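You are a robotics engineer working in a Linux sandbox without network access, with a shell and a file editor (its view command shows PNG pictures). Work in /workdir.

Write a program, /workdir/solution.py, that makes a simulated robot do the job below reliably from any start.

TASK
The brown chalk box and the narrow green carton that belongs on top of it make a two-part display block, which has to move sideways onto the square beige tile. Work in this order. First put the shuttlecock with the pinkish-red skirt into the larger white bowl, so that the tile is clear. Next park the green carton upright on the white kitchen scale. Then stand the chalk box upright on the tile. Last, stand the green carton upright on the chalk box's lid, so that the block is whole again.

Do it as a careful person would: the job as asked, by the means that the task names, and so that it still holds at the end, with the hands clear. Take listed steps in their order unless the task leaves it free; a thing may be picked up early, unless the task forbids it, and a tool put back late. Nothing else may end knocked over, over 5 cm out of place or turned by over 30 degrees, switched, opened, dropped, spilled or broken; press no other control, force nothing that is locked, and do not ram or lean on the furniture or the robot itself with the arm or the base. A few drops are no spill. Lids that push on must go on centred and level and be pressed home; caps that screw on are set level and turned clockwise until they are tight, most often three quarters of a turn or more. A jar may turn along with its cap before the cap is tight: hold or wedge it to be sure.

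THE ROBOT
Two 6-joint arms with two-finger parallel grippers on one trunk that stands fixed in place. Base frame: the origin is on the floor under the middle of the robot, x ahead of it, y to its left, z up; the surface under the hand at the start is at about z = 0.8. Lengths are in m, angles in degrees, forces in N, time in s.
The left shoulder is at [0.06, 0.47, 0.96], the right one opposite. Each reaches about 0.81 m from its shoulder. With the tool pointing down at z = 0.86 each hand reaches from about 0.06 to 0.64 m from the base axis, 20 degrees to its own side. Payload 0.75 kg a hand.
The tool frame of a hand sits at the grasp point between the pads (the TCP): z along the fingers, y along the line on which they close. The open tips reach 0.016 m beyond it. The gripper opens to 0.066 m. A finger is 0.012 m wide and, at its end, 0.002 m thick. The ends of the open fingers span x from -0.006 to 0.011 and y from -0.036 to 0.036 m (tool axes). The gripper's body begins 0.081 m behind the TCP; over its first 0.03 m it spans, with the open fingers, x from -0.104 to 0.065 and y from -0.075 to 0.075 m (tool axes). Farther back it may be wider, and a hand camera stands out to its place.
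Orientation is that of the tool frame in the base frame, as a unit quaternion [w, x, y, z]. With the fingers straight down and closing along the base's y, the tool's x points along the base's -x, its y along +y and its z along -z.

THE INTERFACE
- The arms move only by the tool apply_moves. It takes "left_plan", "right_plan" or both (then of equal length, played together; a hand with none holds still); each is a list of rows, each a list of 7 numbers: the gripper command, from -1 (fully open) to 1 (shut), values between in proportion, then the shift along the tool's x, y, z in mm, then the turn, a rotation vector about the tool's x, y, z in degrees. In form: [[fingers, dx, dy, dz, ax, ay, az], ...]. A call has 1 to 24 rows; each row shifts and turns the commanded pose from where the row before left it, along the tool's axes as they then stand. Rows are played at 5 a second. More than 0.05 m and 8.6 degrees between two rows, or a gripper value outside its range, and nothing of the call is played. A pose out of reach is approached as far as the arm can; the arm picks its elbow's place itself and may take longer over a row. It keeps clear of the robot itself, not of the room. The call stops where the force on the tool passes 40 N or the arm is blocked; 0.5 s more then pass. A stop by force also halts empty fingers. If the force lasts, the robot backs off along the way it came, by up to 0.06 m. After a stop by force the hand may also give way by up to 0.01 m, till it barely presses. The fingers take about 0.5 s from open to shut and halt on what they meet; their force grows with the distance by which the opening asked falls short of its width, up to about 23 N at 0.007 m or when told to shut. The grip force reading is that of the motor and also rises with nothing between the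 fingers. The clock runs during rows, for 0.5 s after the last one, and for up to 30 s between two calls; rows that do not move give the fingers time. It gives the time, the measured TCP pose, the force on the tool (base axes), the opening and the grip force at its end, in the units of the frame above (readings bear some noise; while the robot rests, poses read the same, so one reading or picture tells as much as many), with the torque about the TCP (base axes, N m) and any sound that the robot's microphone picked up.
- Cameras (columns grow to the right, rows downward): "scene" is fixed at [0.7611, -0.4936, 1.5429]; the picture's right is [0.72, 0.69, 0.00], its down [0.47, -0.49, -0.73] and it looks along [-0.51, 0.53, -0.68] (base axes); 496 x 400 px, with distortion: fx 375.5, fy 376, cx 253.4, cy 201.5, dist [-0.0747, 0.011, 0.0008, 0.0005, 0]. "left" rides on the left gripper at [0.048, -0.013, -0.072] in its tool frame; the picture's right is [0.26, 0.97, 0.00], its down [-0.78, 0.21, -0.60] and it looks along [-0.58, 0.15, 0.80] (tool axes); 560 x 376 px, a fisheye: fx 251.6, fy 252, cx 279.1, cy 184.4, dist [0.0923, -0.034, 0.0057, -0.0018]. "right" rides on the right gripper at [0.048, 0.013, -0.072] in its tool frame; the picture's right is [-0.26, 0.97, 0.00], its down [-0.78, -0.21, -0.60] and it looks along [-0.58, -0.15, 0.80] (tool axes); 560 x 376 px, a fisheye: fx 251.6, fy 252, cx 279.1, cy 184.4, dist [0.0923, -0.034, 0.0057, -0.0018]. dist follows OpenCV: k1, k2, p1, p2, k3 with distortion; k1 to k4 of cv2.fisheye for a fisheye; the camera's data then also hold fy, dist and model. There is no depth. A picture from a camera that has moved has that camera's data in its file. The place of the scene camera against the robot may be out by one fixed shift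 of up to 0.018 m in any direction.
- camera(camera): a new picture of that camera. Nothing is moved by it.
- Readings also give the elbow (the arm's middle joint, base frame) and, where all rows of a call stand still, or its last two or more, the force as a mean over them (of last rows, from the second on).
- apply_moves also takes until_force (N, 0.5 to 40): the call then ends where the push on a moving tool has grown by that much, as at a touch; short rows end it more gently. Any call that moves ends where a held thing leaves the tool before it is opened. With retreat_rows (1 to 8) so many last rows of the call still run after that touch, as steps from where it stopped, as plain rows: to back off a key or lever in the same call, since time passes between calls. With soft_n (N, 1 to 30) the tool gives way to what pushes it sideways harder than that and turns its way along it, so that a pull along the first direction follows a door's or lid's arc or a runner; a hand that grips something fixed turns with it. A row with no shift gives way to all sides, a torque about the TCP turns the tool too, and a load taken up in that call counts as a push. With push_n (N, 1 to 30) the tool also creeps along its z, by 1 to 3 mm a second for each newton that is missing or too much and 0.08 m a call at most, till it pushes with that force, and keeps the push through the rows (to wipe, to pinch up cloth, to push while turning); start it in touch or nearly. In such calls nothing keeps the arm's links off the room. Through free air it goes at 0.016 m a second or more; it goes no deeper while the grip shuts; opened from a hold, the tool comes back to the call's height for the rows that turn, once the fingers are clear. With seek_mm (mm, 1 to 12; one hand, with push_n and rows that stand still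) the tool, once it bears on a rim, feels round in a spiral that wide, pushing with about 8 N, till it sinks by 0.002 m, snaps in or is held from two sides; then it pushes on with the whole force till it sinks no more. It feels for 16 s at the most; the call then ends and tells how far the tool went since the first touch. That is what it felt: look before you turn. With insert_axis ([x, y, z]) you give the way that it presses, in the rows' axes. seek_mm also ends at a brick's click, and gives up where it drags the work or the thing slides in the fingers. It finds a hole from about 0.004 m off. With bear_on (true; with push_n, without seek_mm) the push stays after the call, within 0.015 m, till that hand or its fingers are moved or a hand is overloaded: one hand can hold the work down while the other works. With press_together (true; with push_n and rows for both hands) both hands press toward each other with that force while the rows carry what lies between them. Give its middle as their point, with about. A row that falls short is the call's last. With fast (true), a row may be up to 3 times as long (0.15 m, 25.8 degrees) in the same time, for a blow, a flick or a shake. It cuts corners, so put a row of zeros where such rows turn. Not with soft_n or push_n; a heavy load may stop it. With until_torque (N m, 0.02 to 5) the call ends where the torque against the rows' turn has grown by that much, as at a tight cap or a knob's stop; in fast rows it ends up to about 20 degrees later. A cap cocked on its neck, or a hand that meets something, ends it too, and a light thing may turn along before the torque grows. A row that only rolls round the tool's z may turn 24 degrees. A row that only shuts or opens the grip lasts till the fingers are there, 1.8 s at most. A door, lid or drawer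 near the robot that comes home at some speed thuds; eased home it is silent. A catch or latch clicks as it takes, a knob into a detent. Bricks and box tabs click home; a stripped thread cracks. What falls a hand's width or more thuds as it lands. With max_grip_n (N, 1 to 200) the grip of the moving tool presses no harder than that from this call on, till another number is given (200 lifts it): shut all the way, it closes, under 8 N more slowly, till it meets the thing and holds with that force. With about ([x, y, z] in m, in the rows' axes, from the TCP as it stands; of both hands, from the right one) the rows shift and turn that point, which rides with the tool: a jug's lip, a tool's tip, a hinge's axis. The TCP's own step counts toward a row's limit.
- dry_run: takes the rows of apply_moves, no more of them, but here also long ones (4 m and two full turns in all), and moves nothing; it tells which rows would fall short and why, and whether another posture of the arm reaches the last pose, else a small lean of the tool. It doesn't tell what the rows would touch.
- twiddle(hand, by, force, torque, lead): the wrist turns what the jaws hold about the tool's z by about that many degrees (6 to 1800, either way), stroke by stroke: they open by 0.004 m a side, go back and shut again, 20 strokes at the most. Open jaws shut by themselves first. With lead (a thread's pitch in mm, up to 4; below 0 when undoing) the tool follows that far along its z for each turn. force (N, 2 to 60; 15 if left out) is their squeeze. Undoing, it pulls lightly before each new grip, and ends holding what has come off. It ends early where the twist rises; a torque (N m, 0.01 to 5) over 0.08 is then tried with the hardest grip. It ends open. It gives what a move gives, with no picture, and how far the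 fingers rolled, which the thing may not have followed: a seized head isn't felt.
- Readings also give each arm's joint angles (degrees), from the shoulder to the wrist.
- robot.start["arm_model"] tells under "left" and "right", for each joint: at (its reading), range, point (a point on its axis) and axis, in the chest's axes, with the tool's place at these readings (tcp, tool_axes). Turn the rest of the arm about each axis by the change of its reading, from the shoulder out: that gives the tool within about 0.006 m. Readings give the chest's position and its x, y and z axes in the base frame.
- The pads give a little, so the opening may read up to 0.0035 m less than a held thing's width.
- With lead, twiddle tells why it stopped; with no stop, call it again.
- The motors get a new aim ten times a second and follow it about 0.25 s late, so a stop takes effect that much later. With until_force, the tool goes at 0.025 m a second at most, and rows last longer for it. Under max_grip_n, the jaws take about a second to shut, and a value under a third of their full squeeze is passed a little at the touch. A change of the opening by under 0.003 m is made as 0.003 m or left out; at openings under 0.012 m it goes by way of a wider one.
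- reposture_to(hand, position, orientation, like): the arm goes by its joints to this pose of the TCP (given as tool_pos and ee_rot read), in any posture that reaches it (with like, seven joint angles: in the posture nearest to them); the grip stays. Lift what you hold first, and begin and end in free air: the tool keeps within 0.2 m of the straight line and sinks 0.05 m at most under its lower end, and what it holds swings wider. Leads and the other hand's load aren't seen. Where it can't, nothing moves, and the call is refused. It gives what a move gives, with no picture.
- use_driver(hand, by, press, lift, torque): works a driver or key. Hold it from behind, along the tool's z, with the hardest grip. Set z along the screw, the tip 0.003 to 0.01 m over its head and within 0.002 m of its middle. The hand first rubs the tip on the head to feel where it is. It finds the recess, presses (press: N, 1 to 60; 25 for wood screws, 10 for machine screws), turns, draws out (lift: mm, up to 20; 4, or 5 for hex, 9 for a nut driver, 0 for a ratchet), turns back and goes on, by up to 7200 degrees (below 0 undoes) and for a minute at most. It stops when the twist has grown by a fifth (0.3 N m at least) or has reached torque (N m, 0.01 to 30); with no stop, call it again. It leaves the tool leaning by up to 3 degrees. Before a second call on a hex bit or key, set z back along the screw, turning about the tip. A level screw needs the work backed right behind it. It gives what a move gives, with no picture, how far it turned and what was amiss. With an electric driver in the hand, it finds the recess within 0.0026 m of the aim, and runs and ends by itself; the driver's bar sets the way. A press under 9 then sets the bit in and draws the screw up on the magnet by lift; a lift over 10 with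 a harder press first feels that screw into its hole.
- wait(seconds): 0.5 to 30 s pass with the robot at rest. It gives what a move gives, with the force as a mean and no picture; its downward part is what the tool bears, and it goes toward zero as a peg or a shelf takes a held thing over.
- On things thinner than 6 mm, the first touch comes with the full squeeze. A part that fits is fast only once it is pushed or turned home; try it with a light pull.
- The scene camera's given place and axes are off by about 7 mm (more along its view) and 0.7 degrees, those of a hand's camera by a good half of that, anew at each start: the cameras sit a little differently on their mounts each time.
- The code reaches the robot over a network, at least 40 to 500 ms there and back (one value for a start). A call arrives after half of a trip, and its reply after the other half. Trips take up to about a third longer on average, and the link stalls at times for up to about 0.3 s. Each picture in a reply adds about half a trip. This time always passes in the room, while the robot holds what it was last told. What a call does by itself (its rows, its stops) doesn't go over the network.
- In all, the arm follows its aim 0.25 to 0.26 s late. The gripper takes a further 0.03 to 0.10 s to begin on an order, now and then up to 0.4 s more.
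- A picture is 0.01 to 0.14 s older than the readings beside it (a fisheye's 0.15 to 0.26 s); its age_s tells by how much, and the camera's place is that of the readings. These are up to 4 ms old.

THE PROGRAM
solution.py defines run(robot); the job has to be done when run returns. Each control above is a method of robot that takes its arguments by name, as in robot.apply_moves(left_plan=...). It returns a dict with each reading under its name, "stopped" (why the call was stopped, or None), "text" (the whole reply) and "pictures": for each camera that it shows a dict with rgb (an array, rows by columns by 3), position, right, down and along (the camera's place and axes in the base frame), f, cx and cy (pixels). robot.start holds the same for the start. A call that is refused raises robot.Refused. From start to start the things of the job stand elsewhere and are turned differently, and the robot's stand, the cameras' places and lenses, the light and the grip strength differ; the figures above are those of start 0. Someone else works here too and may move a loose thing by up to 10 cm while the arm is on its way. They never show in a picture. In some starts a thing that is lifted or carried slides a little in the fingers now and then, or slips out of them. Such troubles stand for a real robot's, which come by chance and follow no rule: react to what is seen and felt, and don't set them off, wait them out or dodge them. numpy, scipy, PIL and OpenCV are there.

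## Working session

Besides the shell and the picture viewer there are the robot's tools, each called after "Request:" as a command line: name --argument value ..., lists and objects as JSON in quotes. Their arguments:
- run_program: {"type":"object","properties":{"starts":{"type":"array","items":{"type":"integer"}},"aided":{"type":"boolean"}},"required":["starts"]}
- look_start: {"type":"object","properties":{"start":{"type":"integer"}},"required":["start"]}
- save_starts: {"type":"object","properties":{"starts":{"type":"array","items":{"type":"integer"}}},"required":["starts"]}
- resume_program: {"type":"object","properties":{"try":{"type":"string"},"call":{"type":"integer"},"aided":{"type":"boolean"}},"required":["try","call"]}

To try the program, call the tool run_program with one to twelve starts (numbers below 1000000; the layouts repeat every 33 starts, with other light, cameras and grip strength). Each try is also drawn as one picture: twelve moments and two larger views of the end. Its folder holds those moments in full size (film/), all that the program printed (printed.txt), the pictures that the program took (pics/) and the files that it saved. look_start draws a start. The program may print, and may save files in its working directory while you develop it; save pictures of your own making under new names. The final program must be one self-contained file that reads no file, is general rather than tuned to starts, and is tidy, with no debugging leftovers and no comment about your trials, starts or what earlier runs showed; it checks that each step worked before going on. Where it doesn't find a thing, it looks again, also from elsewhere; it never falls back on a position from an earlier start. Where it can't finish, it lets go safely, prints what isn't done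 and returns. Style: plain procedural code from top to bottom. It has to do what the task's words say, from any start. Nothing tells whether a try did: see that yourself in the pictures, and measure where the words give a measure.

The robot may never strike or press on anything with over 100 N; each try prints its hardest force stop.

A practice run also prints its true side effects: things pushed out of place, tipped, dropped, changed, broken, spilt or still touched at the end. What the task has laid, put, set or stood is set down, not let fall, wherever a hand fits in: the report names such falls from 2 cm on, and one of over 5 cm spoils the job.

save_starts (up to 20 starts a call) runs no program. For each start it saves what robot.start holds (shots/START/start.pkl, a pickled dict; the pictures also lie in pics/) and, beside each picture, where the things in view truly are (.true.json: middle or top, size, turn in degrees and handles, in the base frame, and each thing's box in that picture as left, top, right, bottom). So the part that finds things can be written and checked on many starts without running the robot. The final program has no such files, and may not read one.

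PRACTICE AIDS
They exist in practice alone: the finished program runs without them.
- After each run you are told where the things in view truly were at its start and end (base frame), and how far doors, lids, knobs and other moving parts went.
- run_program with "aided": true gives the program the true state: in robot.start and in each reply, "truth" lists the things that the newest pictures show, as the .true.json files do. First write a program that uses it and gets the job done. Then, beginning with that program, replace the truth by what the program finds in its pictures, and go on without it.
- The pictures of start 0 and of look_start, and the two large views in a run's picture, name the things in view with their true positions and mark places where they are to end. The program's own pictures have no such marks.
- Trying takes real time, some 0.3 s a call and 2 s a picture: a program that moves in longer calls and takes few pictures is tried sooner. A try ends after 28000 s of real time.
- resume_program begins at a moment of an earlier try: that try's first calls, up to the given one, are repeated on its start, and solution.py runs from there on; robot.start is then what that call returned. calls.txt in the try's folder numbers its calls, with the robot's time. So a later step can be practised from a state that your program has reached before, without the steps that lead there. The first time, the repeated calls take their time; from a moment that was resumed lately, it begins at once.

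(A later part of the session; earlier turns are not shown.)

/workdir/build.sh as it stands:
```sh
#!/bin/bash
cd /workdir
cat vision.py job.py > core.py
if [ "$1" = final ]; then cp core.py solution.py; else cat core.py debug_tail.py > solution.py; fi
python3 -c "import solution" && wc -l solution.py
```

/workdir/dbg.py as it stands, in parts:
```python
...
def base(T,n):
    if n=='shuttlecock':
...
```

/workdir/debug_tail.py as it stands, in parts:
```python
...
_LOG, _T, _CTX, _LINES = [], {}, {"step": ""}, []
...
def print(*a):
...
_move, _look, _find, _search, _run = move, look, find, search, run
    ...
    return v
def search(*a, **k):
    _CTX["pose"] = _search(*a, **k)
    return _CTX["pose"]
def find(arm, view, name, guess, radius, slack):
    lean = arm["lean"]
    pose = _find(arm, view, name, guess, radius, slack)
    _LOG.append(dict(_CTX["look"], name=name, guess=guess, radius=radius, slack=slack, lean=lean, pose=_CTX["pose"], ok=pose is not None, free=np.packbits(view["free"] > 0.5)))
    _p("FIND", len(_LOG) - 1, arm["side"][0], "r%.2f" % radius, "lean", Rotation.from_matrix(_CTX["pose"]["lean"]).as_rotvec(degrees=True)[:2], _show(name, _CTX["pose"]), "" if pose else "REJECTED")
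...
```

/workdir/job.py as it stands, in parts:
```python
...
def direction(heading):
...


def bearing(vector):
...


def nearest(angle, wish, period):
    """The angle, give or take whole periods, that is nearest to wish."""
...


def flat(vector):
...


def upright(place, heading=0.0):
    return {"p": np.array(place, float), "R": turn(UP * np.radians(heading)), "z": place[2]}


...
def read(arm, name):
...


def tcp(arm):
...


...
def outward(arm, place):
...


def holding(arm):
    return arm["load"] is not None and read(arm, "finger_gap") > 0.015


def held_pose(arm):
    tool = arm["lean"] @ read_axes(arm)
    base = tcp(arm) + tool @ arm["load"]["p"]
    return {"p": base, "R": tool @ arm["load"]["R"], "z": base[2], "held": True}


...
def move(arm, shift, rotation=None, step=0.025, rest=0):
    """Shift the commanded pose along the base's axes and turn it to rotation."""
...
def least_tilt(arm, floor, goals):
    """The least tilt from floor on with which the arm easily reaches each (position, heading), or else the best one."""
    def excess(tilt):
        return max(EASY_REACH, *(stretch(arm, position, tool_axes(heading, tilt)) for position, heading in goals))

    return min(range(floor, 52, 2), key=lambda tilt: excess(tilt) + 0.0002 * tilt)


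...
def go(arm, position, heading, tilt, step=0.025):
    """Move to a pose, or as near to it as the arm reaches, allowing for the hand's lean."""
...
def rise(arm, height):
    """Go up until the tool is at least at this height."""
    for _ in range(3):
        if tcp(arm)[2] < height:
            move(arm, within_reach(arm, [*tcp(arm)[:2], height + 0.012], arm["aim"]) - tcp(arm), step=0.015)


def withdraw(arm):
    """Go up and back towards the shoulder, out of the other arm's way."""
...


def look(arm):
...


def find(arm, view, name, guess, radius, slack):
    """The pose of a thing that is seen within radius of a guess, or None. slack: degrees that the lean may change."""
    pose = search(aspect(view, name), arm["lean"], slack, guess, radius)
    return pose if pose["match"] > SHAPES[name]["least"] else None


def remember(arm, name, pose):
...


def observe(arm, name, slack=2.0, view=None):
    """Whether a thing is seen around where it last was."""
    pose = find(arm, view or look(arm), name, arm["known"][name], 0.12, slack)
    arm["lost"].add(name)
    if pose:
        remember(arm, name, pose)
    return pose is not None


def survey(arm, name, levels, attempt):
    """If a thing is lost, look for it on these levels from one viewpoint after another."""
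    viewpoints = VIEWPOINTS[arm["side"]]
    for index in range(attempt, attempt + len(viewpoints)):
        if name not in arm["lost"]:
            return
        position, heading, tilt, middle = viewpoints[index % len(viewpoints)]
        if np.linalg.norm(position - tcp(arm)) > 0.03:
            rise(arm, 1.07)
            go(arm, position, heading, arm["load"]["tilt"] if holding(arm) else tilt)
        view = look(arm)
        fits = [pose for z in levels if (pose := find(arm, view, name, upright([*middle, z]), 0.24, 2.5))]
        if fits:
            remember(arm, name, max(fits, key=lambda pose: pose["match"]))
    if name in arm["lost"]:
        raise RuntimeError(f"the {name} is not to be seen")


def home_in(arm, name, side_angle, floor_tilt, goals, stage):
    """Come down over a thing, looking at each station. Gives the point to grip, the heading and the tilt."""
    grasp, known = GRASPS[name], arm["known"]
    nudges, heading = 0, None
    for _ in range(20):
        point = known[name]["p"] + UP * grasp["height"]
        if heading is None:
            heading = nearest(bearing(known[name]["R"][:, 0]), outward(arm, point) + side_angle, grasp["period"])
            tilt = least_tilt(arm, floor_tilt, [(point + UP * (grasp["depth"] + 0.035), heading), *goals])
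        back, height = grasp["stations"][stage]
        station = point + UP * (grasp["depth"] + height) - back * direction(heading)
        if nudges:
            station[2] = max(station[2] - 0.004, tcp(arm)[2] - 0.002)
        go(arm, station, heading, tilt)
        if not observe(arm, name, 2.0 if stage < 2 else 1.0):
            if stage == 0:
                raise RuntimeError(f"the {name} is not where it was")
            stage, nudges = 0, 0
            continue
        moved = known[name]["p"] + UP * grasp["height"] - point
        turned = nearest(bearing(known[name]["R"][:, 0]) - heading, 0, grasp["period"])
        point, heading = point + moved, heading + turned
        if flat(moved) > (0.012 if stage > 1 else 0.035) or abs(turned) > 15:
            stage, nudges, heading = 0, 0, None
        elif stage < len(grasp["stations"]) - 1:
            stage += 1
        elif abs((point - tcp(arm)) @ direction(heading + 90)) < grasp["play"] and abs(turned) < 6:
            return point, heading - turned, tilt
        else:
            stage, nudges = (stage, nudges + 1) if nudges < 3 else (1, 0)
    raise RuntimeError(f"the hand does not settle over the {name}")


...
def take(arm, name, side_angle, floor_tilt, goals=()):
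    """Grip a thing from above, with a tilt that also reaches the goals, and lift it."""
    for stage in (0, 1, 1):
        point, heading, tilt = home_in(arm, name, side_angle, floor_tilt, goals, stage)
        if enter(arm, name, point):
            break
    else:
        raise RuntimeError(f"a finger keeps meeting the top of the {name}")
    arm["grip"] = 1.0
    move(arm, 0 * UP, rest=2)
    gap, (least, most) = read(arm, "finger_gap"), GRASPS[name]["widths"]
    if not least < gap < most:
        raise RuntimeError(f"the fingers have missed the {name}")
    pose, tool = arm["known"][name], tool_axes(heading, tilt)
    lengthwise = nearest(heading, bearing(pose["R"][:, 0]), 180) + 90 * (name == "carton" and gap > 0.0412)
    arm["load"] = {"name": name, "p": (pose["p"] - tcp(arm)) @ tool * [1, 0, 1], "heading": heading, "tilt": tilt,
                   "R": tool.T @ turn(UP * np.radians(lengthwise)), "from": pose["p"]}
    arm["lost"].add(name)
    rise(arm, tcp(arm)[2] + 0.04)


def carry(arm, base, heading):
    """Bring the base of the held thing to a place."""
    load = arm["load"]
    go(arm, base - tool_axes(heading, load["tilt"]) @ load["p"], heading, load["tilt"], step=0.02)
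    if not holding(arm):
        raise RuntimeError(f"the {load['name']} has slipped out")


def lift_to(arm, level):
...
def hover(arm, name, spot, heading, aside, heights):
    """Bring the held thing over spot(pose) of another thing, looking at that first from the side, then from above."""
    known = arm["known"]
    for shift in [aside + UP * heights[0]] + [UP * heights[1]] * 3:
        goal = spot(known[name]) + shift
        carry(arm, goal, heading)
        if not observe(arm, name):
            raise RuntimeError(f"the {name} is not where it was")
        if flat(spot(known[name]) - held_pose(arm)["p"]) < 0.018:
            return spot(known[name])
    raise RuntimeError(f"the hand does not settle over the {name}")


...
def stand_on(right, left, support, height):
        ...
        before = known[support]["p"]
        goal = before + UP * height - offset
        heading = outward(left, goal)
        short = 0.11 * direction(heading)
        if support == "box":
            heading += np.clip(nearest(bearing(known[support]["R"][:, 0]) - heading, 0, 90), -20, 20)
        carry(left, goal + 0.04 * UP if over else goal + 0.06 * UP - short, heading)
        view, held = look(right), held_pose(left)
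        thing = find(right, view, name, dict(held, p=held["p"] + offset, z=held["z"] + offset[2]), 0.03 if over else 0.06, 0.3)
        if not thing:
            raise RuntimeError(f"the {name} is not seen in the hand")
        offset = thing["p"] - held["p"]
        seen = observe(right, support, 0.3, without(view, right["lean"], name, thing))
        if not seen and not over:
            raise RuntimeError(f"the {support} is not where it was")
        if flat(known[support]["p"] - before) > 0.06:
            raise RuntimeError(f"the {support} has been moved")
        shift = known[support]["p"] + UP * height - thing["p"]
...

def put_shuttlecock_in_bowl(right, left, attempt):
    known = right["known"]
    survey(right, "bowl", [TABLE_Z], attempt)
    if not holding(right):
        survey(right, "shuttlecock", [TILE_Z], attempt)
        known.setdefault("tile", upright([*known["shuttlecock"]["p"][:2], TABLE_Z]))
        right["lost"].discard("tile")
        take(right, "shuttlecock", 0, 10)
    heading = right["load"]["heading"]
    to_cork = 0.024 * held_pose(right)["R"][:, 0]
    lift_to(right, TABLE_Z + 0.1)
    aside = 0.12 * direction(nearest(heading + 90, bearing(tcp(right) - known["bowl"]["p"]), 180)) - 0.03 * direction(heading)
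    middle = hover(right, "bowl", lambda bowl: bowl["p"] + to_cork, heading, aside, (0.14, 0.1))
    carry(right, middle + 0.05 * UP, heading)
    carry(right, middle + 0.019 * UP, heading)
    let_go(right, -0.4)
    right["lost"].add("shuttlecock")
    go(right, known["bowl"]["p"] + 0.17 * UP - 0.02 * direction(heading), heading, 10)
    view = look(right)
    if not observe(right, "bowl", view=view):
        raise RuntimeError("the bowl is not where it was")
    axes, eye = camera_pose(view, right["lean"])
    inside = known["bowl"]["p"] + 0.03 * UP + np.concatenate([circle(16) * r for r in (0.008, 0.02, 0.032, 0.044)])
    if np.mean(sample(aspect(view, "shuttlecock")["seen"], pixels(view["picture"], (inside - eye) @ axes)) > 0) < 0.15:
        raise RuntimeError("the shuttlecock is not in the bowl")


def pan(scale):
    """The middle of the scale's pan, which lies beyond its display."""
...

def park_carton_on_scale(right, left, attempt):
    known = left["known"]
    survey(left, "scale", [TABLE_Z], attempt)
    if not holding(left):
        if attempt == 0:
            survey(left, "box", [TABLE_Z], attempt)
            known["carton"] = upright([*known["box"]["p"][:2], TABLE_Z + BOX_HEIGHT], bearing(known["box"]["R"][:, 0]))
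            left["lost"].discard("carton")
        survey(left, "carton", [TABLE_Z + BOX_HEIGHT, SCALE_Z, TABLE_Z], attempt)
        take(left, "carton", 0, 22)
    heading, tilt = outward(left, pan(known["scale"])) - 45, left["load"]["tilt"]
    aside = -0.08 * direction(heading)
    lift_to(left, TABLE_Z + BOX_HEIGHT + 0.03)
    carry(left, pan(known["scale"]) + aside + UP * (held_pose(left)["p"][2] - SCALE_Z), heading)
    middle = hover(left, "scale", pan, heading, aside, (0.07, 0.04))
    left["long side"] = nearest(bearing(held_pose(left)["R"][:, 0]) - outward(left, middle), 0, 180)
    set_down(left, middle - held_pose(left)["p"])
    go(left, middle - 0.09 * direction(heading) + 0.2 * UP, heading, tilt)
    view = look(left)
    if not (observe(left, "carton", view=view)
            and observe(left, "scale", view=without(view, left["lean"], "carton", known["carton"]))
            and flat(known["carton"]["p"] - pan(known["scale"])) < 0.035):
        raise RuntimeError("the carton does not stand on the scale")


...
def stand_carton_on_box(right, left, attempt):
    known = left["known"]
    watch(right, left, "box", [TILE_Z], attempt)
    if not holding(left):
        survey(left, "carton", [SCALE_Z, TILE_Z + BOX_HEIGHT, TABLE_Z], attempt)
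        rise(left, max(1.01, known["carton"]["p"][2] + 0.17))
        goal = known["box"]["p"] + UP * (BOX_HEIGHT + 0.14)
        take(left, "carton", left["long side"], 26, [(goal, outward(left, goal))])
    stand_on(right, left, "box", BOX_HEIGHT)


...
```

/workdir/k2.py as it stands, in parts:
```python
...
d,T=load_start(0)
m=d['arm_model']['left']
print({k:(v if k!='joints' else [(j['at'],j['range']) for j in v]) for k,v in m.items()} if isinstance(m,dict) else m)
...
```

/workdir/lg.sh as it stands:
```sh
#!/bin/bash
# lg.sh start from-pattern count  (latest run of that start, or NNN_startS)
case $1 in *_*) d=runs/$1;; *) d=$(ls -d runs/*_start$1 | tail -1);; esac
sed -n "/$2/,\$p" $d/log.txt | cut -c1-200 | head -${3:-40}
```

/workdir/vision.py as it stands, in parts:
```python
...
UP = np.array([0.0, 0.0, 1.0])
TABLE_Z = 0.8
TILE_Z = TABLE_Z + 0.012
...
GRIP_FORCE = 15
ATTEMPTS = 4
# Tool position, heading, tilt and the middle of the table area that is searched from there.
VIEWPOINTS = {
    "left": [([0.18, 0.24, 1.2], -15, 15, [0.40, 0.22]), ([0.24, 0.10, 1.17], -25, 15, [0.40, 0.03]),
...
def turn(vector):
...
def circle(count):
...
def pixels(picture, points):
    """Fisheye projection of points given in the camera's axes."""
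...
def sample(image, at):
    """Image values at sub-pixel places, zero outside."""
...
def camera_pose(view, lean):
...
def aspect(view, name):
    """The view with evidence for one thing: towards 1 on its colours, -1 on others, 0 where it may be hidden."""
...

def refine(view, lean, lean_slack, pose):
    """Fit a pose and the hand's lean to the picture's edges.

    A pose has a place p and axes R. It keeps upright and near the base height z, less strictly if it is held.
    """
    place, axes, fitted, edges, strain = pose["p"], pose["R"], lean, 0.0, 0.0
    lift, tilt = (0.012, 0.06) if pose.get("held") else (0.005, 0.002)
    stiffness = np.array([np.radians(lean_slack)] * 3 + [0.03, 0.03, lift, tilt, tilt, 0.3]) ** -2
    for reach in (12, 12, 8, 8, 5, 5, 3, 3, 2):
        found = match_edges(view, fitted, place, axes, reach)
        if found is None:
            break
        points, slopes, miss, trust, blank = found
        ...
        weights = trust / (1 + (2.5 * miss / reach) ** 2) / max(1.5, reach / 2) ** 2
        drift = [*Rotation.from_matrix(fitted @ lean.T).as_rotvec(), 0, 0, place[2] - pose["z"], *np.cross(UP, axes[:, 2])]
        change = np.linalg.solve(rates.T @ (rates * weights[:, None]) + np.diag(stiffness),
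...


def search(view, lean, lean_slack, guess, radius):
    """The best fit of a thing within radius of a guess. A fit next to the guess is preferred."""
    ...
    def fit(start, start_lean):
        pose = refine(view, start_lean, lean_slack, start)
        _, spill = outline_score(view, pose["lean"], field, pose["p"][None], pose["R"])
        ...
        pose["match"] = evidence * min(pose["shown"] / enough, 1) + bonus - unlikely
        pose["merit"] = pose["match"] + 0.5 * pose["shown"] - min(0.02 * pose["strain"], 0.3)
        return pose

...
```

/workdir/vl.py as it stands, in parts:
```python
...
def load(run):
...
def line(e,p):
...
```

```bash
cd /workdir && ./lg.sh 009_start10 "FIND 3[3-9] .*box" 75 | cut -c1-165 | sed -n '4,62p'
```

```text
 mv l #90 [0 0 -4] -> [338 -32 920] F [12 -20 -5] g58.0 J [74 3 52 -1] 
 mv l #91 [0 0 -4] -> [338 -32 919] F [10 -18 -4] g58.0 J [74 3 52 -1] 
 mv l #92 [0 0 -4] -> [338 -32 918] F [8 -16 -2] g58.0 J [74 3 51 -1] 
 mv l #93 [0 0 -4] -> [338 -32 915] F [8 -17 -1] g58.0 J [75 3 50 -1] 
 mv l #94 [0 0 -4] -> [338 -32 914] F [9 -19 2] g58.0 J [75 3 50 -1] 
 mv l #95 [0 0 -4] -> [338 -32 914] F [9 -17 4] g58.0 J [76 3 49 -1] 
 mv l #96 [0 0 -4] -> [339 -33 914] F [9 -14 5] g58.0 J [76 3 49 -1] 
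 mv l #97 [0 0 -4] -> [340 -33 914] F [9 -14 7] g58.0 J [76 3 48 -1] 
 mv l #98 [0 0 -4] -> [341 -33 913] F [8 -12 8] g58.0 J [77 3 47 -1] 
 mv l #99 [0 0 -4] -> [341 -33 913] F [9 -12 10] g58.0 J [77 3 47 -1] 
 mv l #100 [0 0 3] -> [341 -33 913] F [2 -3 4] g58.0 J [77 3 47 -1] 
 mv l #101 [0 0 0] -> [341 -32 911] F [5 -8 4] g65.9 J [77 3 46 -2] 
 mv l #102 [-41 91 0] -> [297 58 901] F [7 -14 -2] g65.9 J [105 5 36 -5] 
 mv l #103 [0 0 211] -> [299 59 1113] F [-3 7 -10] g65.9 J [74 3 74 -2] 
 mv l #104 [-58 100 0] -> [241 156 1118] F [6 -12 10] g65.9 J [98 3 72 -2] 
FIND 35 r r0.12 lean [-0.2  1. ] box [335 -27 812] 118/0 e0.87 f0.79 sh1.00 m1.19 err [-10 1 0] 2 
 mv r #106 [27 31 -13] -> [399 -238 1071] F [-12 -6 -4] g65.9 J [86 31 86 -88] 
FIND 36 r r0.12 lean [-1.2  1.9] box [334 -33 811] 118/0 e0.84 f0.85 sh1.00 m1.16 err [-11 -5 -1] 2 
 mv l #108 [103 286 -86] -> [340 444 1034] F [-10 -6 -8] g65.9 J [122 37 79 -93] 
FIND 37 l r0.12 lean [2.2 2.2] carton [387 349 824] 113/0 e0.97 f0.88 sh1.00 m1.29 err [10 5 6] 4 
 mv l #110 [32 -58 -23] -> [375 388 1016] F [0 1 6] g65.9 J [122 37 65 -86] 
FIND 38 l r0.12 lean [3.1 1.6] carton [384 346 825] 111/0 e0.96 f0.73 sh0.91 m1.28 err [7 2 7] 2 
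 mv l #112 [3 -28 -21] -> [378 360 996] F [2 2 7] g65.9 J [124 39 59 -86] 
FIND 39 l r0.12 lean [3.2 1.4] carton [382 346 825] 112/0 e0.95 f0.78 sh0.85 m1.27 err [5 2 7] 3 
 mv l #114 [3 -14 -16] -> [383 346 980] F [2 2 8] g65.9 J [125 40 55 -86] 
 mv l #115 [-1 0 -7] -> [382 346 973] F [2 2 8] g65.9 J [126 41 54 -87] 
 mv l #116 [0 1 -7] -> [381 345 966] F [2 0 7] g65.9 J [127 42 53 -89] 
 mv l #117 [1 1 -44] -> [382 345 922] F [2 1 7] g65.9 J [131 48 46 -98] 
 mv l #118 [0 0 0] -> [382 345 921] F [-5 -1 3] g38.2 J [131 48 46 -97] 
 mv l #119 [0 0 52] -> [378 347 960] F [-2 -1 -10] g38.2 J [126 41 54 -87]  {carton [373 343 902] -73/1}
 mv l #120 [0 0 13] -> [378 347 972] F [0 -1 -12] g38.2 J [125 40 56 -85]  {carton [373 343 914] -73/1}
 mv l #121 [0 0 105] -> [381 348 1076] F [0 -2 -10] g38.2 J [109 34 73 -72]  {carton [378 348 1017] -72/2}
 mv l #122 [-99 -285 9] -> [282 64 1094] F [-7 14 -10] g38.2 J [93 0 54 -1]  {carton [292 68 1035] -64/5}
FIND 40 r r0.06 lean [-1.1  1.9] carton [293 30 995] 113/3 e0.80 f0.63 sh1.00 m1.02 err [1 -38 30] -3 
FIND 41 r r0.12 lean [-1.1  1.7] box [334 -33 811] 118/0 e0.88 f0.83 sh1.00 m1.20 err [-11 -5 -1] 2 
 mv l #124 [42 -62 -26] -> [322 0 1069] F [-9 16 -9] g38.2 J [79 0 53 -1]  {carton [331 4 1005] -64/5}
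FIND 42 r r0.03 lean [-1.2  1.7] carton [332 -38 974] 114/3 e0.75 f0.53 sh1.00 m1.06 err [1 -42 38] -2 
FIND 43 r r0.12 lean [-1.2  1.6] box [334 -34 812] 118/0 e0.84 f0.78 sh0.97 m1.16 err [-11 -6 0] 2 
 mv l #126 [3 4 -36] -> [330 2 1061] F [6 -12 22] g38.5 J [84 1 46 -1]  {carton [336 4 999] -63/2}
 mv l #127 [0 0 -4] -> [330 1 1059] F [6 -10 22] g38.9 J [84 1 45 -1] 
 mv l #128 [0 0 3] -> [330 2 1058] F [0 -1 15] g38.5 J [85 1 45 -1] 
 mv l #129 [0 0 0] -> [328 3 1040] F [1 -2 5] g65.5 J [85 1 46 -2]  {carton [338 5 998] -64/0}
 mv l #130 [-27 51 81] -> [301 51 1100] F [1 -4 -6] g65.5 J [86 1 58 -2] 
 mv l #131 [0 0 32] -> [300 54 1137] F [-3 6 -9] g65.5 J [80 1 64 -2] 
 mv l #132 [-60 104 0] -> [241 155 1145] F [5 -11 8] g65.5 J [102 1 64 -2] 
FIND 44 r r0.12 lean [-1.   0.9] carton [329 1 929] 120/0 e0.91 f0.79 sh1.00 m1.13 err [-9 -4 -1] 4 
!! stand carton on box: the carton does not stand on the box
 mv l #134 [0 0 0] -> [240 156 1144] F [4 -11 6] g65.5 J [102 1 64 -2] 
 mv l #135 [0 0 32] -> [238 161 1176] F [-4 8 -12] g65.5 J [96 1 69 -2] 
 mv r #136 [-47 -15 -1] -> [357 -252 1064] F [14 4 5] g65.9 J [102 31 77 -79] 
FIND 45 r r0.12 lean [-0.   0.5] box [337 -26 811] 119/0 e0.77 f0.72 sh1.00 m1.09 err [-7 2 -1] 3 
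 mv l #138 [112 -33 -40] -> [352 128 1139] F [-22 13 -13] g65.5 J [45 53 118 -98] 
FIND 46 l r0.12 lean [ 4.2 -1.4] carton [342 5 939] 120/0 e0.90 f0.82 sh0.98 m1.22 err [4 0 9] 4 
 mv l #140 [-23 -38 -13] -> [331 90 1130] F [4 -2 8] g65.5 J [46 54 114 -97] 
FIND 47 l r0.12 lean [ 4.1 -2. ] carton [341 4 941] 120/0 e0.91 f0.80 sh0.81 m1.23 err [3 -1 11] 4 
 mv l #142 [-10 -28 -19] -> [321 61 1111] F [0 3 4] g65.5 J [47 54 110 -97] 
FIND 48 l r0.12 lean [ 3.9 -2. ] carton [340 3 942] 118/0 e0.90 f0.87 sh0.78 m1.22 err [2 -2 12] 2 
 mv l #144 [-3 4 -2] -> [318 64 1108] F [5 -3 6] g65.5 J [47 54 111 -98] 
FIND 49 l r0.12 lean [ 4. -2.] carton [340 3 942] 121/0 e0.93 f0.86 sh0.79 m1.25 err [2 -2 12] 5 
```

```bash
cd /workdir && grep -n -B7 -A12 "left the tool" runs/009_start18/log.txt | cut -c1-165 | head -32
```

```text
72- mv l #70 [0 0 -9] -> [359 141 929] F [2 0 6] g66.0 J [90 23 73 -105] 
73- mv l #71 [0 0 -7] -> [360 142 922] F [2 0 6] g66.0 J [90 23 72 -105] 
74- mv l #72 [0 -1 -29] -> [361 141 893] F [2 -1 6] g66.0 J [92 24 68 -107] 
75-   TEXT heard: thud
76- mv l #73 [0 0 0] -> [360 141 892] F [-1 3 7] g58.0 J [92 24 67 -107] 
77- mv l #74 [0 0 52] -> [356 143 915] F [2 -2 -15] g58.0 J [89 23 74 -104]  {box [355 147 881] -137/3}
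78- mv l #75 [0 0 29] -> [357 142 949] F [2 0 -8] g61.4 J [86 22 79 -102]  {box [358 139 858] -138/0}
79:   TEXT stopped in row 1 (left hand): the held thing left the tool; the commanded pose is now the measured one
80- mv l #76 [-108 -69 13] -> [356 140 956] F [-9 8 -4] g32.5 J [86 23 79 -101] 
81:!! stand box on tile: stopped in row 1 (left hand): the held thing left the tool; the commanded pose is now the measured one
82- mv l #77 [0 0 156] -> [356 140 1113] F [-15 11 -10] g0.0 J [56 23 106 -90] 
83- mv l #78 [-55 62 0] -> [303 200 1106] F [13 -10 7] g0.0 J [81 23 101 -95] 
84- mv l #79 [-63 -100 64] -> [237 105 1178] F [-4 15 -13] g0.0 J [62 -11 100 41] 
85-FIND 23 l r0.24 lean [1.3 1.5] box [343 137 794] 43/0 e0.88 f0.64 sh1.00 m1.10 err [-15 -2 -6] 1 
86-FIND 24 l r0.24 lean [1.3 1.4] box [343 137 796] 43/0 e0.89 f0.63 sh1.00 m1.11 err [-15 -2 -4] 1 
87- mv l #81 [173 94 -169] -> [408 195 1010] F [-15 7 -5] g0.0 J [76 21 90 -110] 
88-FIND 25 l r0.12 lean [2.  0.5] box [359 135 801] 44/0 e0.95 f0.76 sh0.67 m1.27 err [1 -4 1] 2 
89- mv l #83 [-49 -61 -21] -> [362 136 982] F [12 -8 3] g0.0 J [81 23 82 -102] 
90-FIND 26 l r0.12 lean [1.8 0.5] box [357 137 801] 44/0 e0.90 f0.58 sh0.54 m1.22 err [-1 -2 1] 2 
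91- mv l #85 [-6 1 -16] -> [356 137 964] F [12 -8 1] g0.0 J [85 23 79 -103] 
92-FIND 27 l r0.12 lean [1.7 0.4] box [357 137 800] 44/0 e0.86 f0.67 sh0.58 m1.18 err [-1 -2 0] 2 
93- mv l #87 [1 0 -19] -> [356 137 953] F [7 -3 4] g0.0 J [87 23 76 -104] 
```

```bash
cd /workdir && python3 - <<'EOF'
import pickle
st=pickle.load(open('shots/0/start.pkl','rb')); print([j['range'] for j in st['arm_model']['left']['joints']] if 'joints' in st['arm_model']['left'] else st['arm_model']['left'].keys())
def sub(s,a,b):
    assert s.count(a)==1,(s.count(a),a); return s.replace(a,b)
s=open('vision.py').read()
s=sub(s,'def refine(view, lean, lean_slack, pose):','def refine(view, lean, lean_slack, pose, level):')
s=sub(s,'It keeps upright and near the base height z, less strictly if it is held.','It keeps upright and near the level, less strictly if it is held.')
s=sub(s,'place[2] - pose["z"]','place[2] - level')
s=sub(s,'pose = refine(view, start_lean, lean_slack, start)','pose = refine(view, start_lean, lean_slack, start, guess["p"][2])')
s=sub(s,'min(0.02 * pose["strain"], 0.3)','min(0.012 * pose["strain"], 0.2)')
open('vision.py','w').write(s)

s=open('job.py').read()
s=sub(s,', "R": turn(UP * np.radians(heading)), "z": place[2]}',', "R": turn(UP * np.radians(heading))}')
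s=sub(s,'read(arm, "finger_gap") > 0.015','read(arm, "finger_gap") > arm["load"]["gap"] - 0.008')
s=sub(s,'''    base = tcp(arm) + tool @ arm["load"]["p"]
    return {"p": base, "R": tool @ arm["load"]["R"], "z": base[2], "held": True}''','''    return {"p": tcp(arm) + tool @ arm["load"]["p"], "R": tool @ arm["load"]["R"], "held": True}''')
s=sub(s,'excess(tilt) + 0.0002 * tilt','excess(tilt) + 0.0007 * tilt')
s=sub(s,'''def find(arm, view, name, guess, radius, slack):
    """The pose of a thing that is seen within radius of a guess, or None. slack: degrees that the lean may change."""
    pose = search(aspect(view, name), arm["lean"], slack, guess, radius)
''','''def find(arm, view, name, guesses, radius, slack):
    """The pose of a thing that is seen within radius of a guess, or None. slack: degrees that the lean may change."""
    view = aspect(view, name)
    pose = max((search(view, arm["lean"], slack, guess, radius) for guess in guesses), key=lambda pose: pose["merit"])
''')
s=sub(s,'name, arm["known"][name], 0.12, slack)','name, [arm["known"][name]], 0.12, slack)')
s=sub(s,'''        view = look(arm)
        fits = [pose for z in levels if (pose := find(arm, view, name, upright([*middle, z]), 0.24, 2.5))]
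        if fits:
            remember(arm, name, max(fits, key=lambda pose: pose["match"]))
''','''        pose = find(arm, look(arm), name, [upright([*middle, z]) for z in levels], 0.24, 2.5)
        if pose:
            remember(arm, name, pose)
''')
s=sub(s,'def home_in(arm, name, side_angle, floor_tilt, goals, stage):','def home_in(arm, name, side_angle, floor_tilt, goals):')
s=sub(s,'    nudges, heading = 0, None\n','    stage, nudges, heading = 0, 0, None\n')
s=sub(s,'        go(arm, station, heading, tilt)\n','        go(arm, station, heading, tilt if stage else min(tilt, 30))\n')
s=sub(s,'''    for stage in (0, 1, 1):
        point, heading, tilt = home_in(arm, name, side_angle, floor_tilt, goals, stage)''','''    for _ in range(3):
        point, heading, tilt = home_in(arm, name, side_angle, floor_tilt, goals)''')
s=sub(s,'''"from": pose["p"]}''','''"from": pose["p"], "gap": gap}''')
s=sub(s,'''    known = arm["known"]
    for shift in [aside + UP * heights[0]] + [UP * heights[1]] * 3:
        goal = spot(known[name]) + shift
        carry(arm, goal, heading)
        if not observe(arm, name):
            raise RuntimeError(f"the {name} is not where it was")
        if flat(spot(known[name]) - held_pose(arm)["p"]) < 0.018:
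            return spot(known[name])
''','''    known, over, doubted = arm["known"], False, False
    for _ in range(7):
        carry(arm, spot(known[name]) + (UP * heights[1] if over else aside + UP * heights[0]), heading)
        seen = observe(arm, name)
        if not seen and not over:
            raise RuntimeError(f"the {name} is not where it was")
        if over and (seen or doubted) and flat(spot(known[name]) - held_pose(arm)["p"]) < 0.018:
            return spot(known[name])
        over, doubted = seen or doubted, doubted or not seen
''')
s=sub(s,'''        thing = find(right, view, name, dict(held, p=held["p"] + offset, z=held["z"] + offset[2]), 0.03 if over else 0.06, 0.3)
''','''        guesses = [dict(held, p=held["p"] + offset - slide * UP) for slide in (0, 0.018, 0.036)]
        thing = find(right, view, name, guesses, 0.03 if over else 0.06, 0.3)
''')
s=sub(s,'''def put_shuttlecock_in_bowl(right, left, attempt):
    known = right["known"]
    survey(right, "bowl", [TABLE_Z], attempt)
    if not holding(right):
        survey(right, "shuttlecock", [TILE_Z], attempt)
''','''def shuttlecock_in_bowl(right, heading):
    """Whether the skirt's red shows inside the bowl."""
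    known = right["known"]
    go(right, known["bowl"]["p"] + 0.17 * UP - 0.02 * direction(heading), heading, 10)
    view = look(right)
    if not observe(right, "bowl", view=view):
        raise RuntimeError("the bowl is not where it was")
    axes, eye = camera_pose(view, right["lean"])
    inside = known["bowl"]["p"] + 0.03 * UP + np.concatenate([circle(16) * r for r in (0.008, 0.02, 0.032, 0.044)])
    at = pixels(view["picture"], (inside - eye) @ axes)
    return np.mean(sample(aspect(view, "shuttlecock")["seen"], at) > 0) > 0.15


def put_shuttlecock_in_bowl(right, left, attempt):
    known = right["known"]
    survey(right, "bowl", [TABLE_Z], attempt)
    if not holding(right):
        if attempt > 0 and shuttlecock_in_bowl(right, outward(right, known["bowl"]["p"])):
            return
        survey(right, "shuttlecock", [TILE_Z, TABLE_Z] if attempt else [TILE_Z], attempt)
''')
s=sub(s,'''    go(right, known["bowl"]["p"] + 0.17 * UP - 0.02 * direction(heading), heading, 10)
    view = look(right)
    if not observe(right, "bowl", view=view):
        raise RuntimeError("the bowl is not where it was")
    axes, eye = camera_pose(view, right["lean"])
    inside = known["bowl"]["p"] + 0.03 * UP + np.concatenate([circle(16) * r for r in (0.008, 0.02, 0.032, 0.044)])
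    if np.mean(sample(aspect(view, "shuttlecock")["seen"], pixels(view["picture"], (inside - eye) @ axes)) > 0) < 0.15:
        raise''','''    if not shuttlecock_in_bowl(right, heading):
        raise''')
s=sub(s,'''    left["long side"] = nearest(bearing(held_pose(left)["R"][:, 0]) - outward(left, middle), 0, 180)
''','')
s=sub(s,'outward(left, pan(known["scale"])) - 45,','outward(left, pan(known["scale"])) + PARKING_ANGLE,')
s=sub(s,'''        take(left, "carton", left["long side"], 26, [(goal, outward(left, goal))])''','''        parked = flat(known["carton"]["p"] - known["scale"]["p"]) < 0.1
        take(left, "carton", PARKING_ANGLE if parked else 0, 26, [(goal, outward(left, goal))])''')
s=sub(s,'''    if not holding(arm):
        arm["grip"], arm["load"] = -1.0, None
        move(arm, 0 * UP)
    withdraw(arm)''','''    move(arm, 0 * UP, rest=3)
    if not holding(arm):
        arm["grip"], arm["load"] = -1.0, None
        move(arm, 0 * UP, rest=2)
    withdraw(arm)''')
open('job.py','w').write(s)
s=open('vision.py').read()
s=sub(s,'ATTEMPTS = 4\n','ATTEMPTS = 4\nPARKING_ANGLE = -45\n')
open('vision.py','w').write(s)

s=open('debug_tail.py').read()
s=sub(s,'''def search(*a, **k):
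    _CTX["pose"] = _search(*a, **k)
    return _CTX["pose"]
def find(arm, view, name, guess, radius, slack):
    lean = arm["lean"]
    pose = _find(arm, view, name, guess, radius, slack)
''','''def search(view, lean, slack, guess, radius):
    pose = _search(view, lean, slack, guess, radius)
    if _CTX["pose"] is None or pose["merit"] > _CTX["pose"]["merit"]: _CTX["pose"], _CTX["guess"] = pose, guess
    return pose
def find(arm, view, name, guesses, radius, slack):
    lean, _CTX["pose"] = arm["lean"], None
    pose = _find(arm, view, name, guesses, radius, slack)
    guess = _CTX["guess"]
''')
open('debug_tail.py','w').write(s)
EOF
./build.sh; cat > ex5.py <<'EOF'
from vl import *
L=load('009_start10')
for i in (40,42):
    e=L[i]; v=C.aspect(view(e),e['name'])
    for d in (0,.018,.036):
        t=time.time(); p=C.search(v,e['lean'],e['slack'],dict(e['guess'],p=L[i]['guess']['p']-d*C.UP),e['radius']); print(i,d,line(e,p),'merit %.2f'%p['merit'],'t %.1f'%(time.time()-t))
EOF
python3 ex5.py
```

```text
dict_keys(['at', 'range', 'point', 'axis', 'slides', 'tcp', 'tool_axes'])
940 solution.py
40 0 r carton err [  1 -38  30] -3 lean [-1.2  1.9] e0.80 f0.63 sh1.00 m0.99 merit 1.48 t 0.3
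40 0.018 r carton err [ -8 -11   2] 2 lean [-1.1  1.9] e0.98 f0.93 sh1.00 m1.30 merit 1.77 t 0.3
40 0.036 r carton err [ -6 -10   2] -15 lean [-1.2  1.9] e0.96 f0.92 sh1.00 m1.28 merit 1.77 t 0.3
42 0 r carton err [  1 -42  38] -2 lean [-1.2  1.7] e0.75 f0.53 sh1.00 m1.04 merit 1.52 t 0.2
42 0.018 r carton err [-7 -3  1] 2 lean [-1.1  1.8] e0.93 f0.91 sh1.00 m1.15 merit 1.63 t 0.2
42 0.036 r carton err [-7 -4  1] 2 lean [-1.2  1.7] e0.93 f0.91 sh1.00 m1.15 merit 1.65 t 0.2
```

```bash
cd /workdir && python3 - <<'EOF'
def sub(s,a,b):
    assert s.count(a)==1,(s.count(a),a); return s.replace(a,b)
s=open('job.py').read()
s=sub(s,'''and lift it."""
    for _ in range(3):''','''and lift it."""
    arm["grip"], arm["load"] = -1.0, None
    for _ in range(3):''')
open('job.py','w').write(s)
import pickle
st=pickle.load(open('shots/0/start.pkl','rb')); print(st['arm_model']['left']['range'])
EOF
./build.sh
```

```text
[[-175.0, 175.0], [-104.0, 70.0], [0.0, 0.0], [2.0, 178.0], [-175.0, 175.0], [-105.0, 126.0], [-175.0, 175.0]]
941 solution.py
```

Request:
run_program --starts '[10,12,14,18,13,16]' --aided true

```text
start 10: the program ran to its end; ended at 180 s after 120 calls; force stops 0; side effects: none; picture: runs/010_start10/film.png
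truly, at the start (base frame, m): pink shuttlecock middle [0.311, -0.062, 0.831], turned -84.0 degrees; mixing bowl middle [0.409, -0.202, 0.834], turned -87.0 degrees; gel carton middle [0.445, 0.126, 0.986], turned -85.0 degrees; kitchen scale pan top [0.368, 0.35, 0.818], turned -90.0 degrees; chalk box middle [0.445, 0.126, 0.858], turned -85.0 degrees; swatch tile middle [0.35, -0.03, 0.806], turned -90.0 degrees; chalk box lid middle [0.445, 0.126, 0.918], turned to -0.0 degrees (shut 0.0, open 170.0); gel carton lid middle [0.445, 0.126, 1.055], turned to -0.0 degrees (shut 0.0, open 170.0); kitchen scale tare button middle [0.264, 0.295, 0.819], slid to -0.0 (shut 0.0, open 0.002); kitchen scale middle [0.35, 0.35, 0.809], turned -90.0 degrees
truly, at the end (base frame, m): pink shuttlecock middle [0.412, -0.2, 0.838], turned -106.0 degrees; mixing bowl middle [0.409, -0.202, 0.834], turned -87.0 degrees; gel carton middle [0.346, -0.036, 0.998], turned -61.0 degrees; kitchen scale pan top [0.368, 0.35, 0.818], turned -90.0 degrees; chalk box middle [0.347, -0.043, 0.87], turned -63.0 degrees; swatch tile middle [0.35, -0.03, 0.806], turned -90.0 degrees; chalk box lid middle [0.347, -0.043, 0.93], turned to -0.0 degrees (shut 0.0, open 170.0); gel carton lid middle [0.345, -0.037, 1.067], turned to -0.0 degrees (shut 0.0, open 170.0); kitchen scale tare button middle [0.264, 0.295, 0.819], slid to -0.0 (shut 0.0, open 0.002); blue shuttlecock middle [0.654, -0.368, 0.821], turned 25.0 degrees; kitchen scale middle [0.35, 0.35, 0.809], turned -90.0 degrees; lid middle [0.305, -0.57, 0.848], turned -90.0 degrees; aloe gel jar middle [0.305, -0.57, 0.825], turned -90.0 degrees; face mask sachet middle [0.748, -0.14, 0.807]; face mask sachet middle [0.712, -0.065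, 0.804]
truly, parts that move: chalk box lid turns from 0 (shut) to 170 (open) degrees: -0 at the start, -0 to -0 on the way, -0 at the end; gel carton lid turns from 0 (shut) to 170 (open) degrees: -0 at the start, -0 to -0 on the way, -0 at the end; kitchen scale tare button slides from 0 (shut) to 2 (open) mm: -0 at the start, -0 to -0 on the way, -0 at the end
#120 Done.

start 12: the program ran to its end; ended at 252 s after 137 calls; force stops 0; side effects: gel box tipped; gel bottle tipped; picture: runs/010_start12/film.png
truly, at the start (base frame, m): pink shuttlecock middle [0.361, -0.062, 0.831], turned -84.0 degrees; mixing bowl middle [0.446, -0.275, 0.834], turned 19.0 degrees; gel carton middle [0.497, 0.162, 0.986], turned -120.0 degrees; kitchen scale pan top [0.418, 0.35, 0.818], turned -90.0 degrees; chalk box middle [0.497, 0.162, 0.858], turned -120.0 degrees; swatch tile middle [0.4, -0.03, 0.806], turned -90.0 degrees; chalk box lid middle [0.497, 0.162, 0.918], turned to -0.0 degrees (shut 0.0, open 170.0); gel carton lid middle [0.497, 0.162, 1.055], turned to -0.0 degrees (shut 0.0, open 170.0); kitchen scale tare button middle [0.314, 0.295, 0.819], slid to -0.0 (shut 0.0, open 0.002); kitchen scale middle [0.4, 0.35, 0.809], turned -90.0 degrees
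truly, at the end (base frame, m): pink shuttlecock middle [0.449, -0.272, 0.838], turned -136.0 degrees; mixing bowl middle [0.446, -0.275, 0.834], turned 19.0 degrees; gel carton middle [0.442, 0.295, 0.838], turned -152.0 degrees; kitchen scale pan top [0.418, 0.35, 0.818], turned -90.0 degrees; chalk box middle [0.398, -0.022, 0.87], turned -64.0 degrees; swatch tile middle [0.4, -0.03, 0.806], turned -90.0 degrees; chalk box lid middle [0.397, -0.022, 0.93], turned to -0.0 degrees (shut 0.0, open 170.0); kitchen scale tare button middle [0.314, 0.295, 0.819], slid to -0.0 (shut 0.0, open 0.002); kitchen scale middle [0.4, 0.35, 0.809], turned -90.0 degrees; lid middle [0.355, -0.57, 0.848], turned -90.0 degrees; aloe gel jar middle [0.355, -0.57, 0.825], turned -90.0 degrees; face mask sachet middle [0.762, -0.065, 0.804]; gel carton lid middle [0.474, 0.234, 0.838], turned to -0.0 degrees (shut 0.0, open 170.0); face mask sachet middle [0.798, -0.14, 0.807]; face mask sachet middle [0.8, -0.14, 0.802]
truly, parts that move: chalk box lid turns from 0 (shut) to 170 (open) degrees: -0 at the start, -0 to -0 on the way, -0 at the end; gel carton lid turns from 0 (shut) to 170 (open) degrees: -0 at the start, -0 to 0.3 on the way, -0 at the end; kitchen scale tare button slides from 0 (shut) to 2 (open) mm: -0 at the start, -0 to -0 on the way, -0 at the end
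#53 JUMP gel carton [0.413, 0.353, 0.889] -153.0 -> [0.442, 0.295, 0.838] -152.0 tilt 90
#100 stand carton on box: the carton is not where it was
#111 stand carton on box: the carton is not to be seen
#122 stand carton on box: the carton is not to be seen
#134 stand carton on box: the carton is not to be seen
#137 Not done: stand carton on box

start 14: the program ran to its end; ended at 204 s after 125 calls; force stops 0; side effects: none; picture: runs/010_start14/film.png
truly, at the start (base frame, m): pink shuttlecock middle [0.311, -0.012, 0.831], turned -84.0 degrees; mixing bowl middle [0.478, -0.194, 0.834], turned -40.0 degrees; gel carton middle [0.368, 0.235, 0.986], turned 41.0 degrees; kitchen scale pan top [0.368, 0.4, 0.818], turned -90.0 degrees; chalk box middle [0.368, 0.235, 0.858], turned 41.0 degrees; swatch tile middle [0.35, 0.02, 0.806], turned -90.0 degrees; chalk box lid middle [0.368, 0.235, 0.918], turned to -0.0 degrees (shut 0.0, open 170.0); gel carton lid middle [0.368, 0.235, 1.055], turned to -0.0 degrees (shut 0.0, open 170.0); lid middle [0.305, -0.52, 0.848], turned -90.0 degrees; kitchen scale tare button middle [0.264, 0.345, 0.819], slid to -0.0 (shut 0.0, open 0.002); aloe gel jar middle [0.305, -0.52, 0.825], turned -90.0 degrees; kitchen scale middle [0.35, 0.4, 0.809], turned -90.0 degrees; water mist bottle trigger middle [0.48, -0.719, 0.98], turned to -0.0 degrees (shut 0.0, open 20.0); makeup brush middle [0.32, -0.68, 0.816], turned -70.0 degrees; water mist bottle middle [0.48, -0.75, 0.912], turned -90.0 degrees
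truly, at the end (base frame, m): pink shuttlecock middle [0.484, -0.192, 0.838], turned -89.0 degrees; mixing bowl middle [0.478, -0.194, 0.834], turned -40.0 degrees; gel carton middle [0.35, 0.012, 0.998], turned 36.0 degrees; kitchen scale pan top [0.368, 0.4, 0.818], turned -90.0 degrees; chalk box middle [0.348, 0.015, 0.87], turned -57.0 degrees; swatch tile middle [0.35, 0.02, 0.806], turned -90.0 degrees; chalk box lid middle [0.348, 0.014, 0.93], turned to -0.0 degrees (shut 0.0, open 170.0); gel carton lid middle [0.35, 0.012, 1.067], turned to -0.0 degrees (shut 0.0, open 170.0); blue shuttlecock middle [0.655, -0.318, 0.821], turned 25.0 degrees; kitchen scale tare button middle [0.264, 0.345, 0.819], slid to -0.0 (shut 0.0, open 0.002); lid middle [0.305, -0.52, 0.848], turned -90.0 degrees; aloe gel jar middle [0.305, -0.52, 0.825], turned -90.0 degrees; kitchen scale middle [0.35, 0.4, 0.809], turned -90.0 degrees; face mask sachet middle [0.748, -0.09, 0.807]; face mask sachet middle [0.712, -0.015, 0.804]; face mask sachet middle [0.75, -0.09, 0.802]
truly, parts that move: chalk box lid turns from 0 (shut) to 170 (open) degrees: -0 at the start, -0 to -0 on the way, -0 at the end; gel carton lid turns from 0 (shut) to 170 (open) degrees: -0 at the start, -0 to -0 on the way, -0 at the end; kitchen scale tare button slides from 0 (shut) to 2 (open) mm: -0 at the start, -0 to -0 on the way, -0 at the end; water mist bottle trigger turns from 0 (shut) to 20 (open) degrees: -0 at the start, -0 to -0 on the way, -0 at the end
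#125 Done.

start 18: the program ran to its end; ended at 226 s after 120 calls; force stops 0; side effects: none; picture: runs/010_start18/film.png
truly, at the start (base frame, m): pink shuttlecock middle [0.261, -0.062, 0.831], turned -84.0 degrees; mixing bowl middle [0.287, -0.319, 0.834], turned -153.0 degrees; gel carton middle [0.36, 0.143, 0.986], turned -137.0 degrees; kitchen scale pan top [0.318, 0.35, 0.818], turned -90.0 degrees; chalk box middle [0.36, 0.143, 0.858], turned -137.0 degrees; swatch tile middle [0.3, -0.03, 0.806], turned -90.0 degrees; chalk box lid middle [0.36, 0.143, 0.918], turned to -0.0 degrees (shut 0.0, open 170.0); gel carton lid middle [0.36, 0.143, 1.055], turned to -0.0 degrees (shut 0.0, open 170.0); kitchen scale middle [0.3, 0.35, 0.809], turned -90.0 degrees; kitchen scale tare button middle [0.214, 0.295, 0.819], slid to -0.0 (shut 0.0, open 0.002)
truly, at the end (base frame, m): pink shuttlecock middle [0.288, -0.315, 0.838], turned -114.0 degrees; mixing bowl middle [0.287, -0.319, 0.834], turned -153.0 degrees; gel carton middle [0.295, -0.037, 0.998], turned -156.0 degrees; kitchen scale pan top [0.318, 0.35, 0.818], turned -90.0 degrees; chalk box middle [0.298, -0.04, 0.87], turned -66.0 degrees; swatch tile middle [0.3, -0.03, 0.806], turned -90.0 degrees; chalk box lid middle [0.297, -0.041, 0.93], turned to -0.0 degrees (shut 0.0, open 170.0); gel carton lid middle [0.294, -0.037, 1.067], turned to -0.0 degrees (shut 0.0, open 170.0); kitchen scale tare button middle [0.214, 0.295, 0.819], slid to -0.0 (shut 0.0, open 0.002); blue shuttlecock middle [0.604, -0.368, 0.821], turned 25.0 degrees; kitchen scale middle [0.3, 0.35, 0.809], turned -90.0 degrees; lid middle [0.255, -0.57, 0.848], turned -90.0 degrees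; aloe gel jar middle [0.255, -0.57, 0.825], turned -90.0 degrees
truly, parts that move: chalk box lid turns from 0 (shut) to 170 (open) degrees: -0 at the start, -0 to -0 on the way, -0 at the end; gel carton lid turns from 0 (shut) to 170 (open) degrees: -0 at the start, -0 to -0 on the way, -0 at the end; kitchen scale tare button slides from 0 (shut) to 2 (open) mm: -0 at the start, -0 to -0 on the way, -0 at the end; after sun lotion pump bottle pump slides from 0 (shut) to 13 (open) mm: -0 at the start, -0 to -0 on the way, -0 at the end
#120 Done.

start 13: the program ran to its end; ended at 214 s after 122 calls; force stops 0; side effects: none; picture: runs/010_start13/film.png
truly, at the start (base frame, m): pink shuttlecock middle [0.311, -0.062, 0.831], turned -84.0 degrees; mixing bowl middle [0.442, -0.239, 0.834], turned 43.0 degrees; gel carton middle [0.394, 0.158, 0.986], turned 92.0 degrees; kitchen scale pan top [0.368, 0.35, 0.818], turned -90.0 degrees; chalk box middle [0.394, 0.158, 0.858], turned 92.0 degrees; swatch tile middle [0.35, -0.03, 0.806], turned -90.0 degrees; chalk box lid middle [0.395, 0.158, 0.918], turned to -0.0 degrees (shut 0.0, open 170.0); gel carton lid middle [0.395, 0.158, 1.055], turned to -0.0 degrees (shut 0.0, open 170.0); kitchen scale tare button middle [0.264, 0.295, 0.819], slid to -0.0 (shut 0.0, open 0.002); kitchen scale middle [0.35, 0.35, 0.809], turned -90.0 degrees
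truly, at the end (base frame, m): pink shuttlecock middle [0.445, -0.238, 0.838], turned -117.0 degrees; mixing bowl middle [0.442, -0.239, 0.834], turned 43.0 degrees; gel carton middle [0.345, -0.037, 0.998], turned 114.0 degrees; kitchen scale pan top [0.368, 0.35, 0.818], turned -90.0 degrees; chalk box middle [0.346, -0.033, 0.87], turned 118.0 degrees; swatch tile middle [0.35, -0.03, 0.806], turned -90.0 degrees; chalk box lid middle [0.346, -0.033, 0.93], turned to -0.0 degrees (shut 0.0, open 170.0); gel carton lid middle [0.345, -0.037, 1.067], turned to -0.0 degrees (shut 0.0, open 170.0); kitchen scale tare button middle [0.264, 0.295, 0.819], slid to -0.0 (shut 0.0, open 0.002); blue shuttlecock middle [0.655, -0.368, 0.821], turned 25.0 degrees; kitchen scale middle [0.35, 0.35, 0.809], turned -90.0 degrees; lid middle [0.305, -0.57, 0.848], turned -90.0 degrees; face mask sachet middle [0.712, -0.065, 0.804]; face mask sachet middle [0.748, -0.14, 0.807]; face mask sachet middle [0.75, -0.14, 0.802]; aloe gel jar middle [0.305, -0.57, 0.825], turned -90.0 degrees
truly, parts that move: chalk box lid turns from 0 (shut) to 170 (open) degrees: -0 at the start, -0 to -0 on the way, -0 at the end; gel carton lid turns from 0 (shut) to 170 (open) degrees: -0 at the start, -0 to -0 on the way, -0 at the end; kitchen scale tare button slides from 0 (shut) to 2 (open) mm: -0 at the start, -0 to -0 on the way, -0 at the end
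#122 Done.

start 16: the program ran to its end; ended at 250 s after 151 calls; force stops 0; side effects: none; picture: runs/010_start16/film.png
truly, at the start (base frame, m): pink shuttlecock middle [0.261, -0.062, 0.831], turned -84.0 degrees; mixing bowl middle [0.336, -0.266, 0.834], turned 66.0 degrees; gel carton middle [0.316, 0.103, 0.986], turned -8.0 degrees; kitchen scale pan top [0.318, 0.35, 0.818], turned -90.0 degrees; chalk box middle [0.316, 0.103, 0.858], turned -8.0 degrees; swatch tile middle [0.3, -0.03, 0.806], turned -90.0 degrees; chalk box lid middle [0.316, 0.103, 0.918], turned to -0.0 degrees (shut 0.0, open 170.0); gel carton lid middle [0.316, 0.102, 1.055], turned to -0.0 degrees (shut 0.0, open 170.0); kitchen scale tare button middle [0.214, 0.295, 0.819], slid to -0.0 (shut 0.0, open 0.002); kitchen scale middle [0.3, 0.35, 0.809], turned -90.0 degrees
truly, at the end (base frame, m): pink shuttlecock middle [0.337, -0.269, 0.838], turned -119.0 degrees; mixing bowl middle [0.336, -0.266, 0.834], turned 66.0 degrees; gel carton middle [0.295, -0.035, 0.998], turned 19.0 degrees; kitchen scale pan top [0.318, 0.35, 0.818], turned -90.0 degrees; chalk box middle [0.297, -0.032, 0.87], turned -69.0 degrees; swatch tile middle [0.3, -0.03, 0.806], turned -90.0 degrees; chalk box lid middle [0.297, -0.032, 0.93], turned to -0.0 degrees (shut 0.0, open 170.0); gel carton lid middle [0.295, -0.036, 1.067], turned to -0.0 degrees (shut 0.0, open 170.0); kitchen scale tare button middle [0.214, 0.295, 0.819], slid to -0.0 (shut 0.0, open 0.002); blue shuttlecock middle [0.605, -0.368, 0.821], turned 25.0 degrees; kitchen scale middle [0.3, 0.35, 0.809], turned -90.0 degrees; lid middle [0.255, -0.57, 0.848], turned -90.0 degrees; face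 mask sachet middle [0.662, -0.065, 0.804]; face mask sachet middle [0.698, -0.14, 0.807]
truly, parts that move: chalk box lid turns from 0 (shut) to 170 (open) degrees: -0 at the start, -0 to 1.6 on the way, -0 at the end; gel carton lid turns from 0 (shut) to 170 (open) degrees: -0 at the start, -0 to -0 on the way, -0 at the end; kitchen scale tare button slides from 0 (shut) to 2 (open) mm: -0 at the start, -0 to -0 on the way, -0 at the end; chalk box tuck flap turns from 0 (shut) to 80 (open) degrees: -5.1 at the start, -5.1 to -4.4 on the way, -4.4 at the end; after sun lotion pump bottle pump slides from 0 (shut) to 13 (open) mm: -0 at the start, -0 to -0 on the way, -0 at the end
#77 stand box on tile: stopped in row 2 (left hand): the held thing left the tool; the commanded pose is now the m
#151 Done.
```

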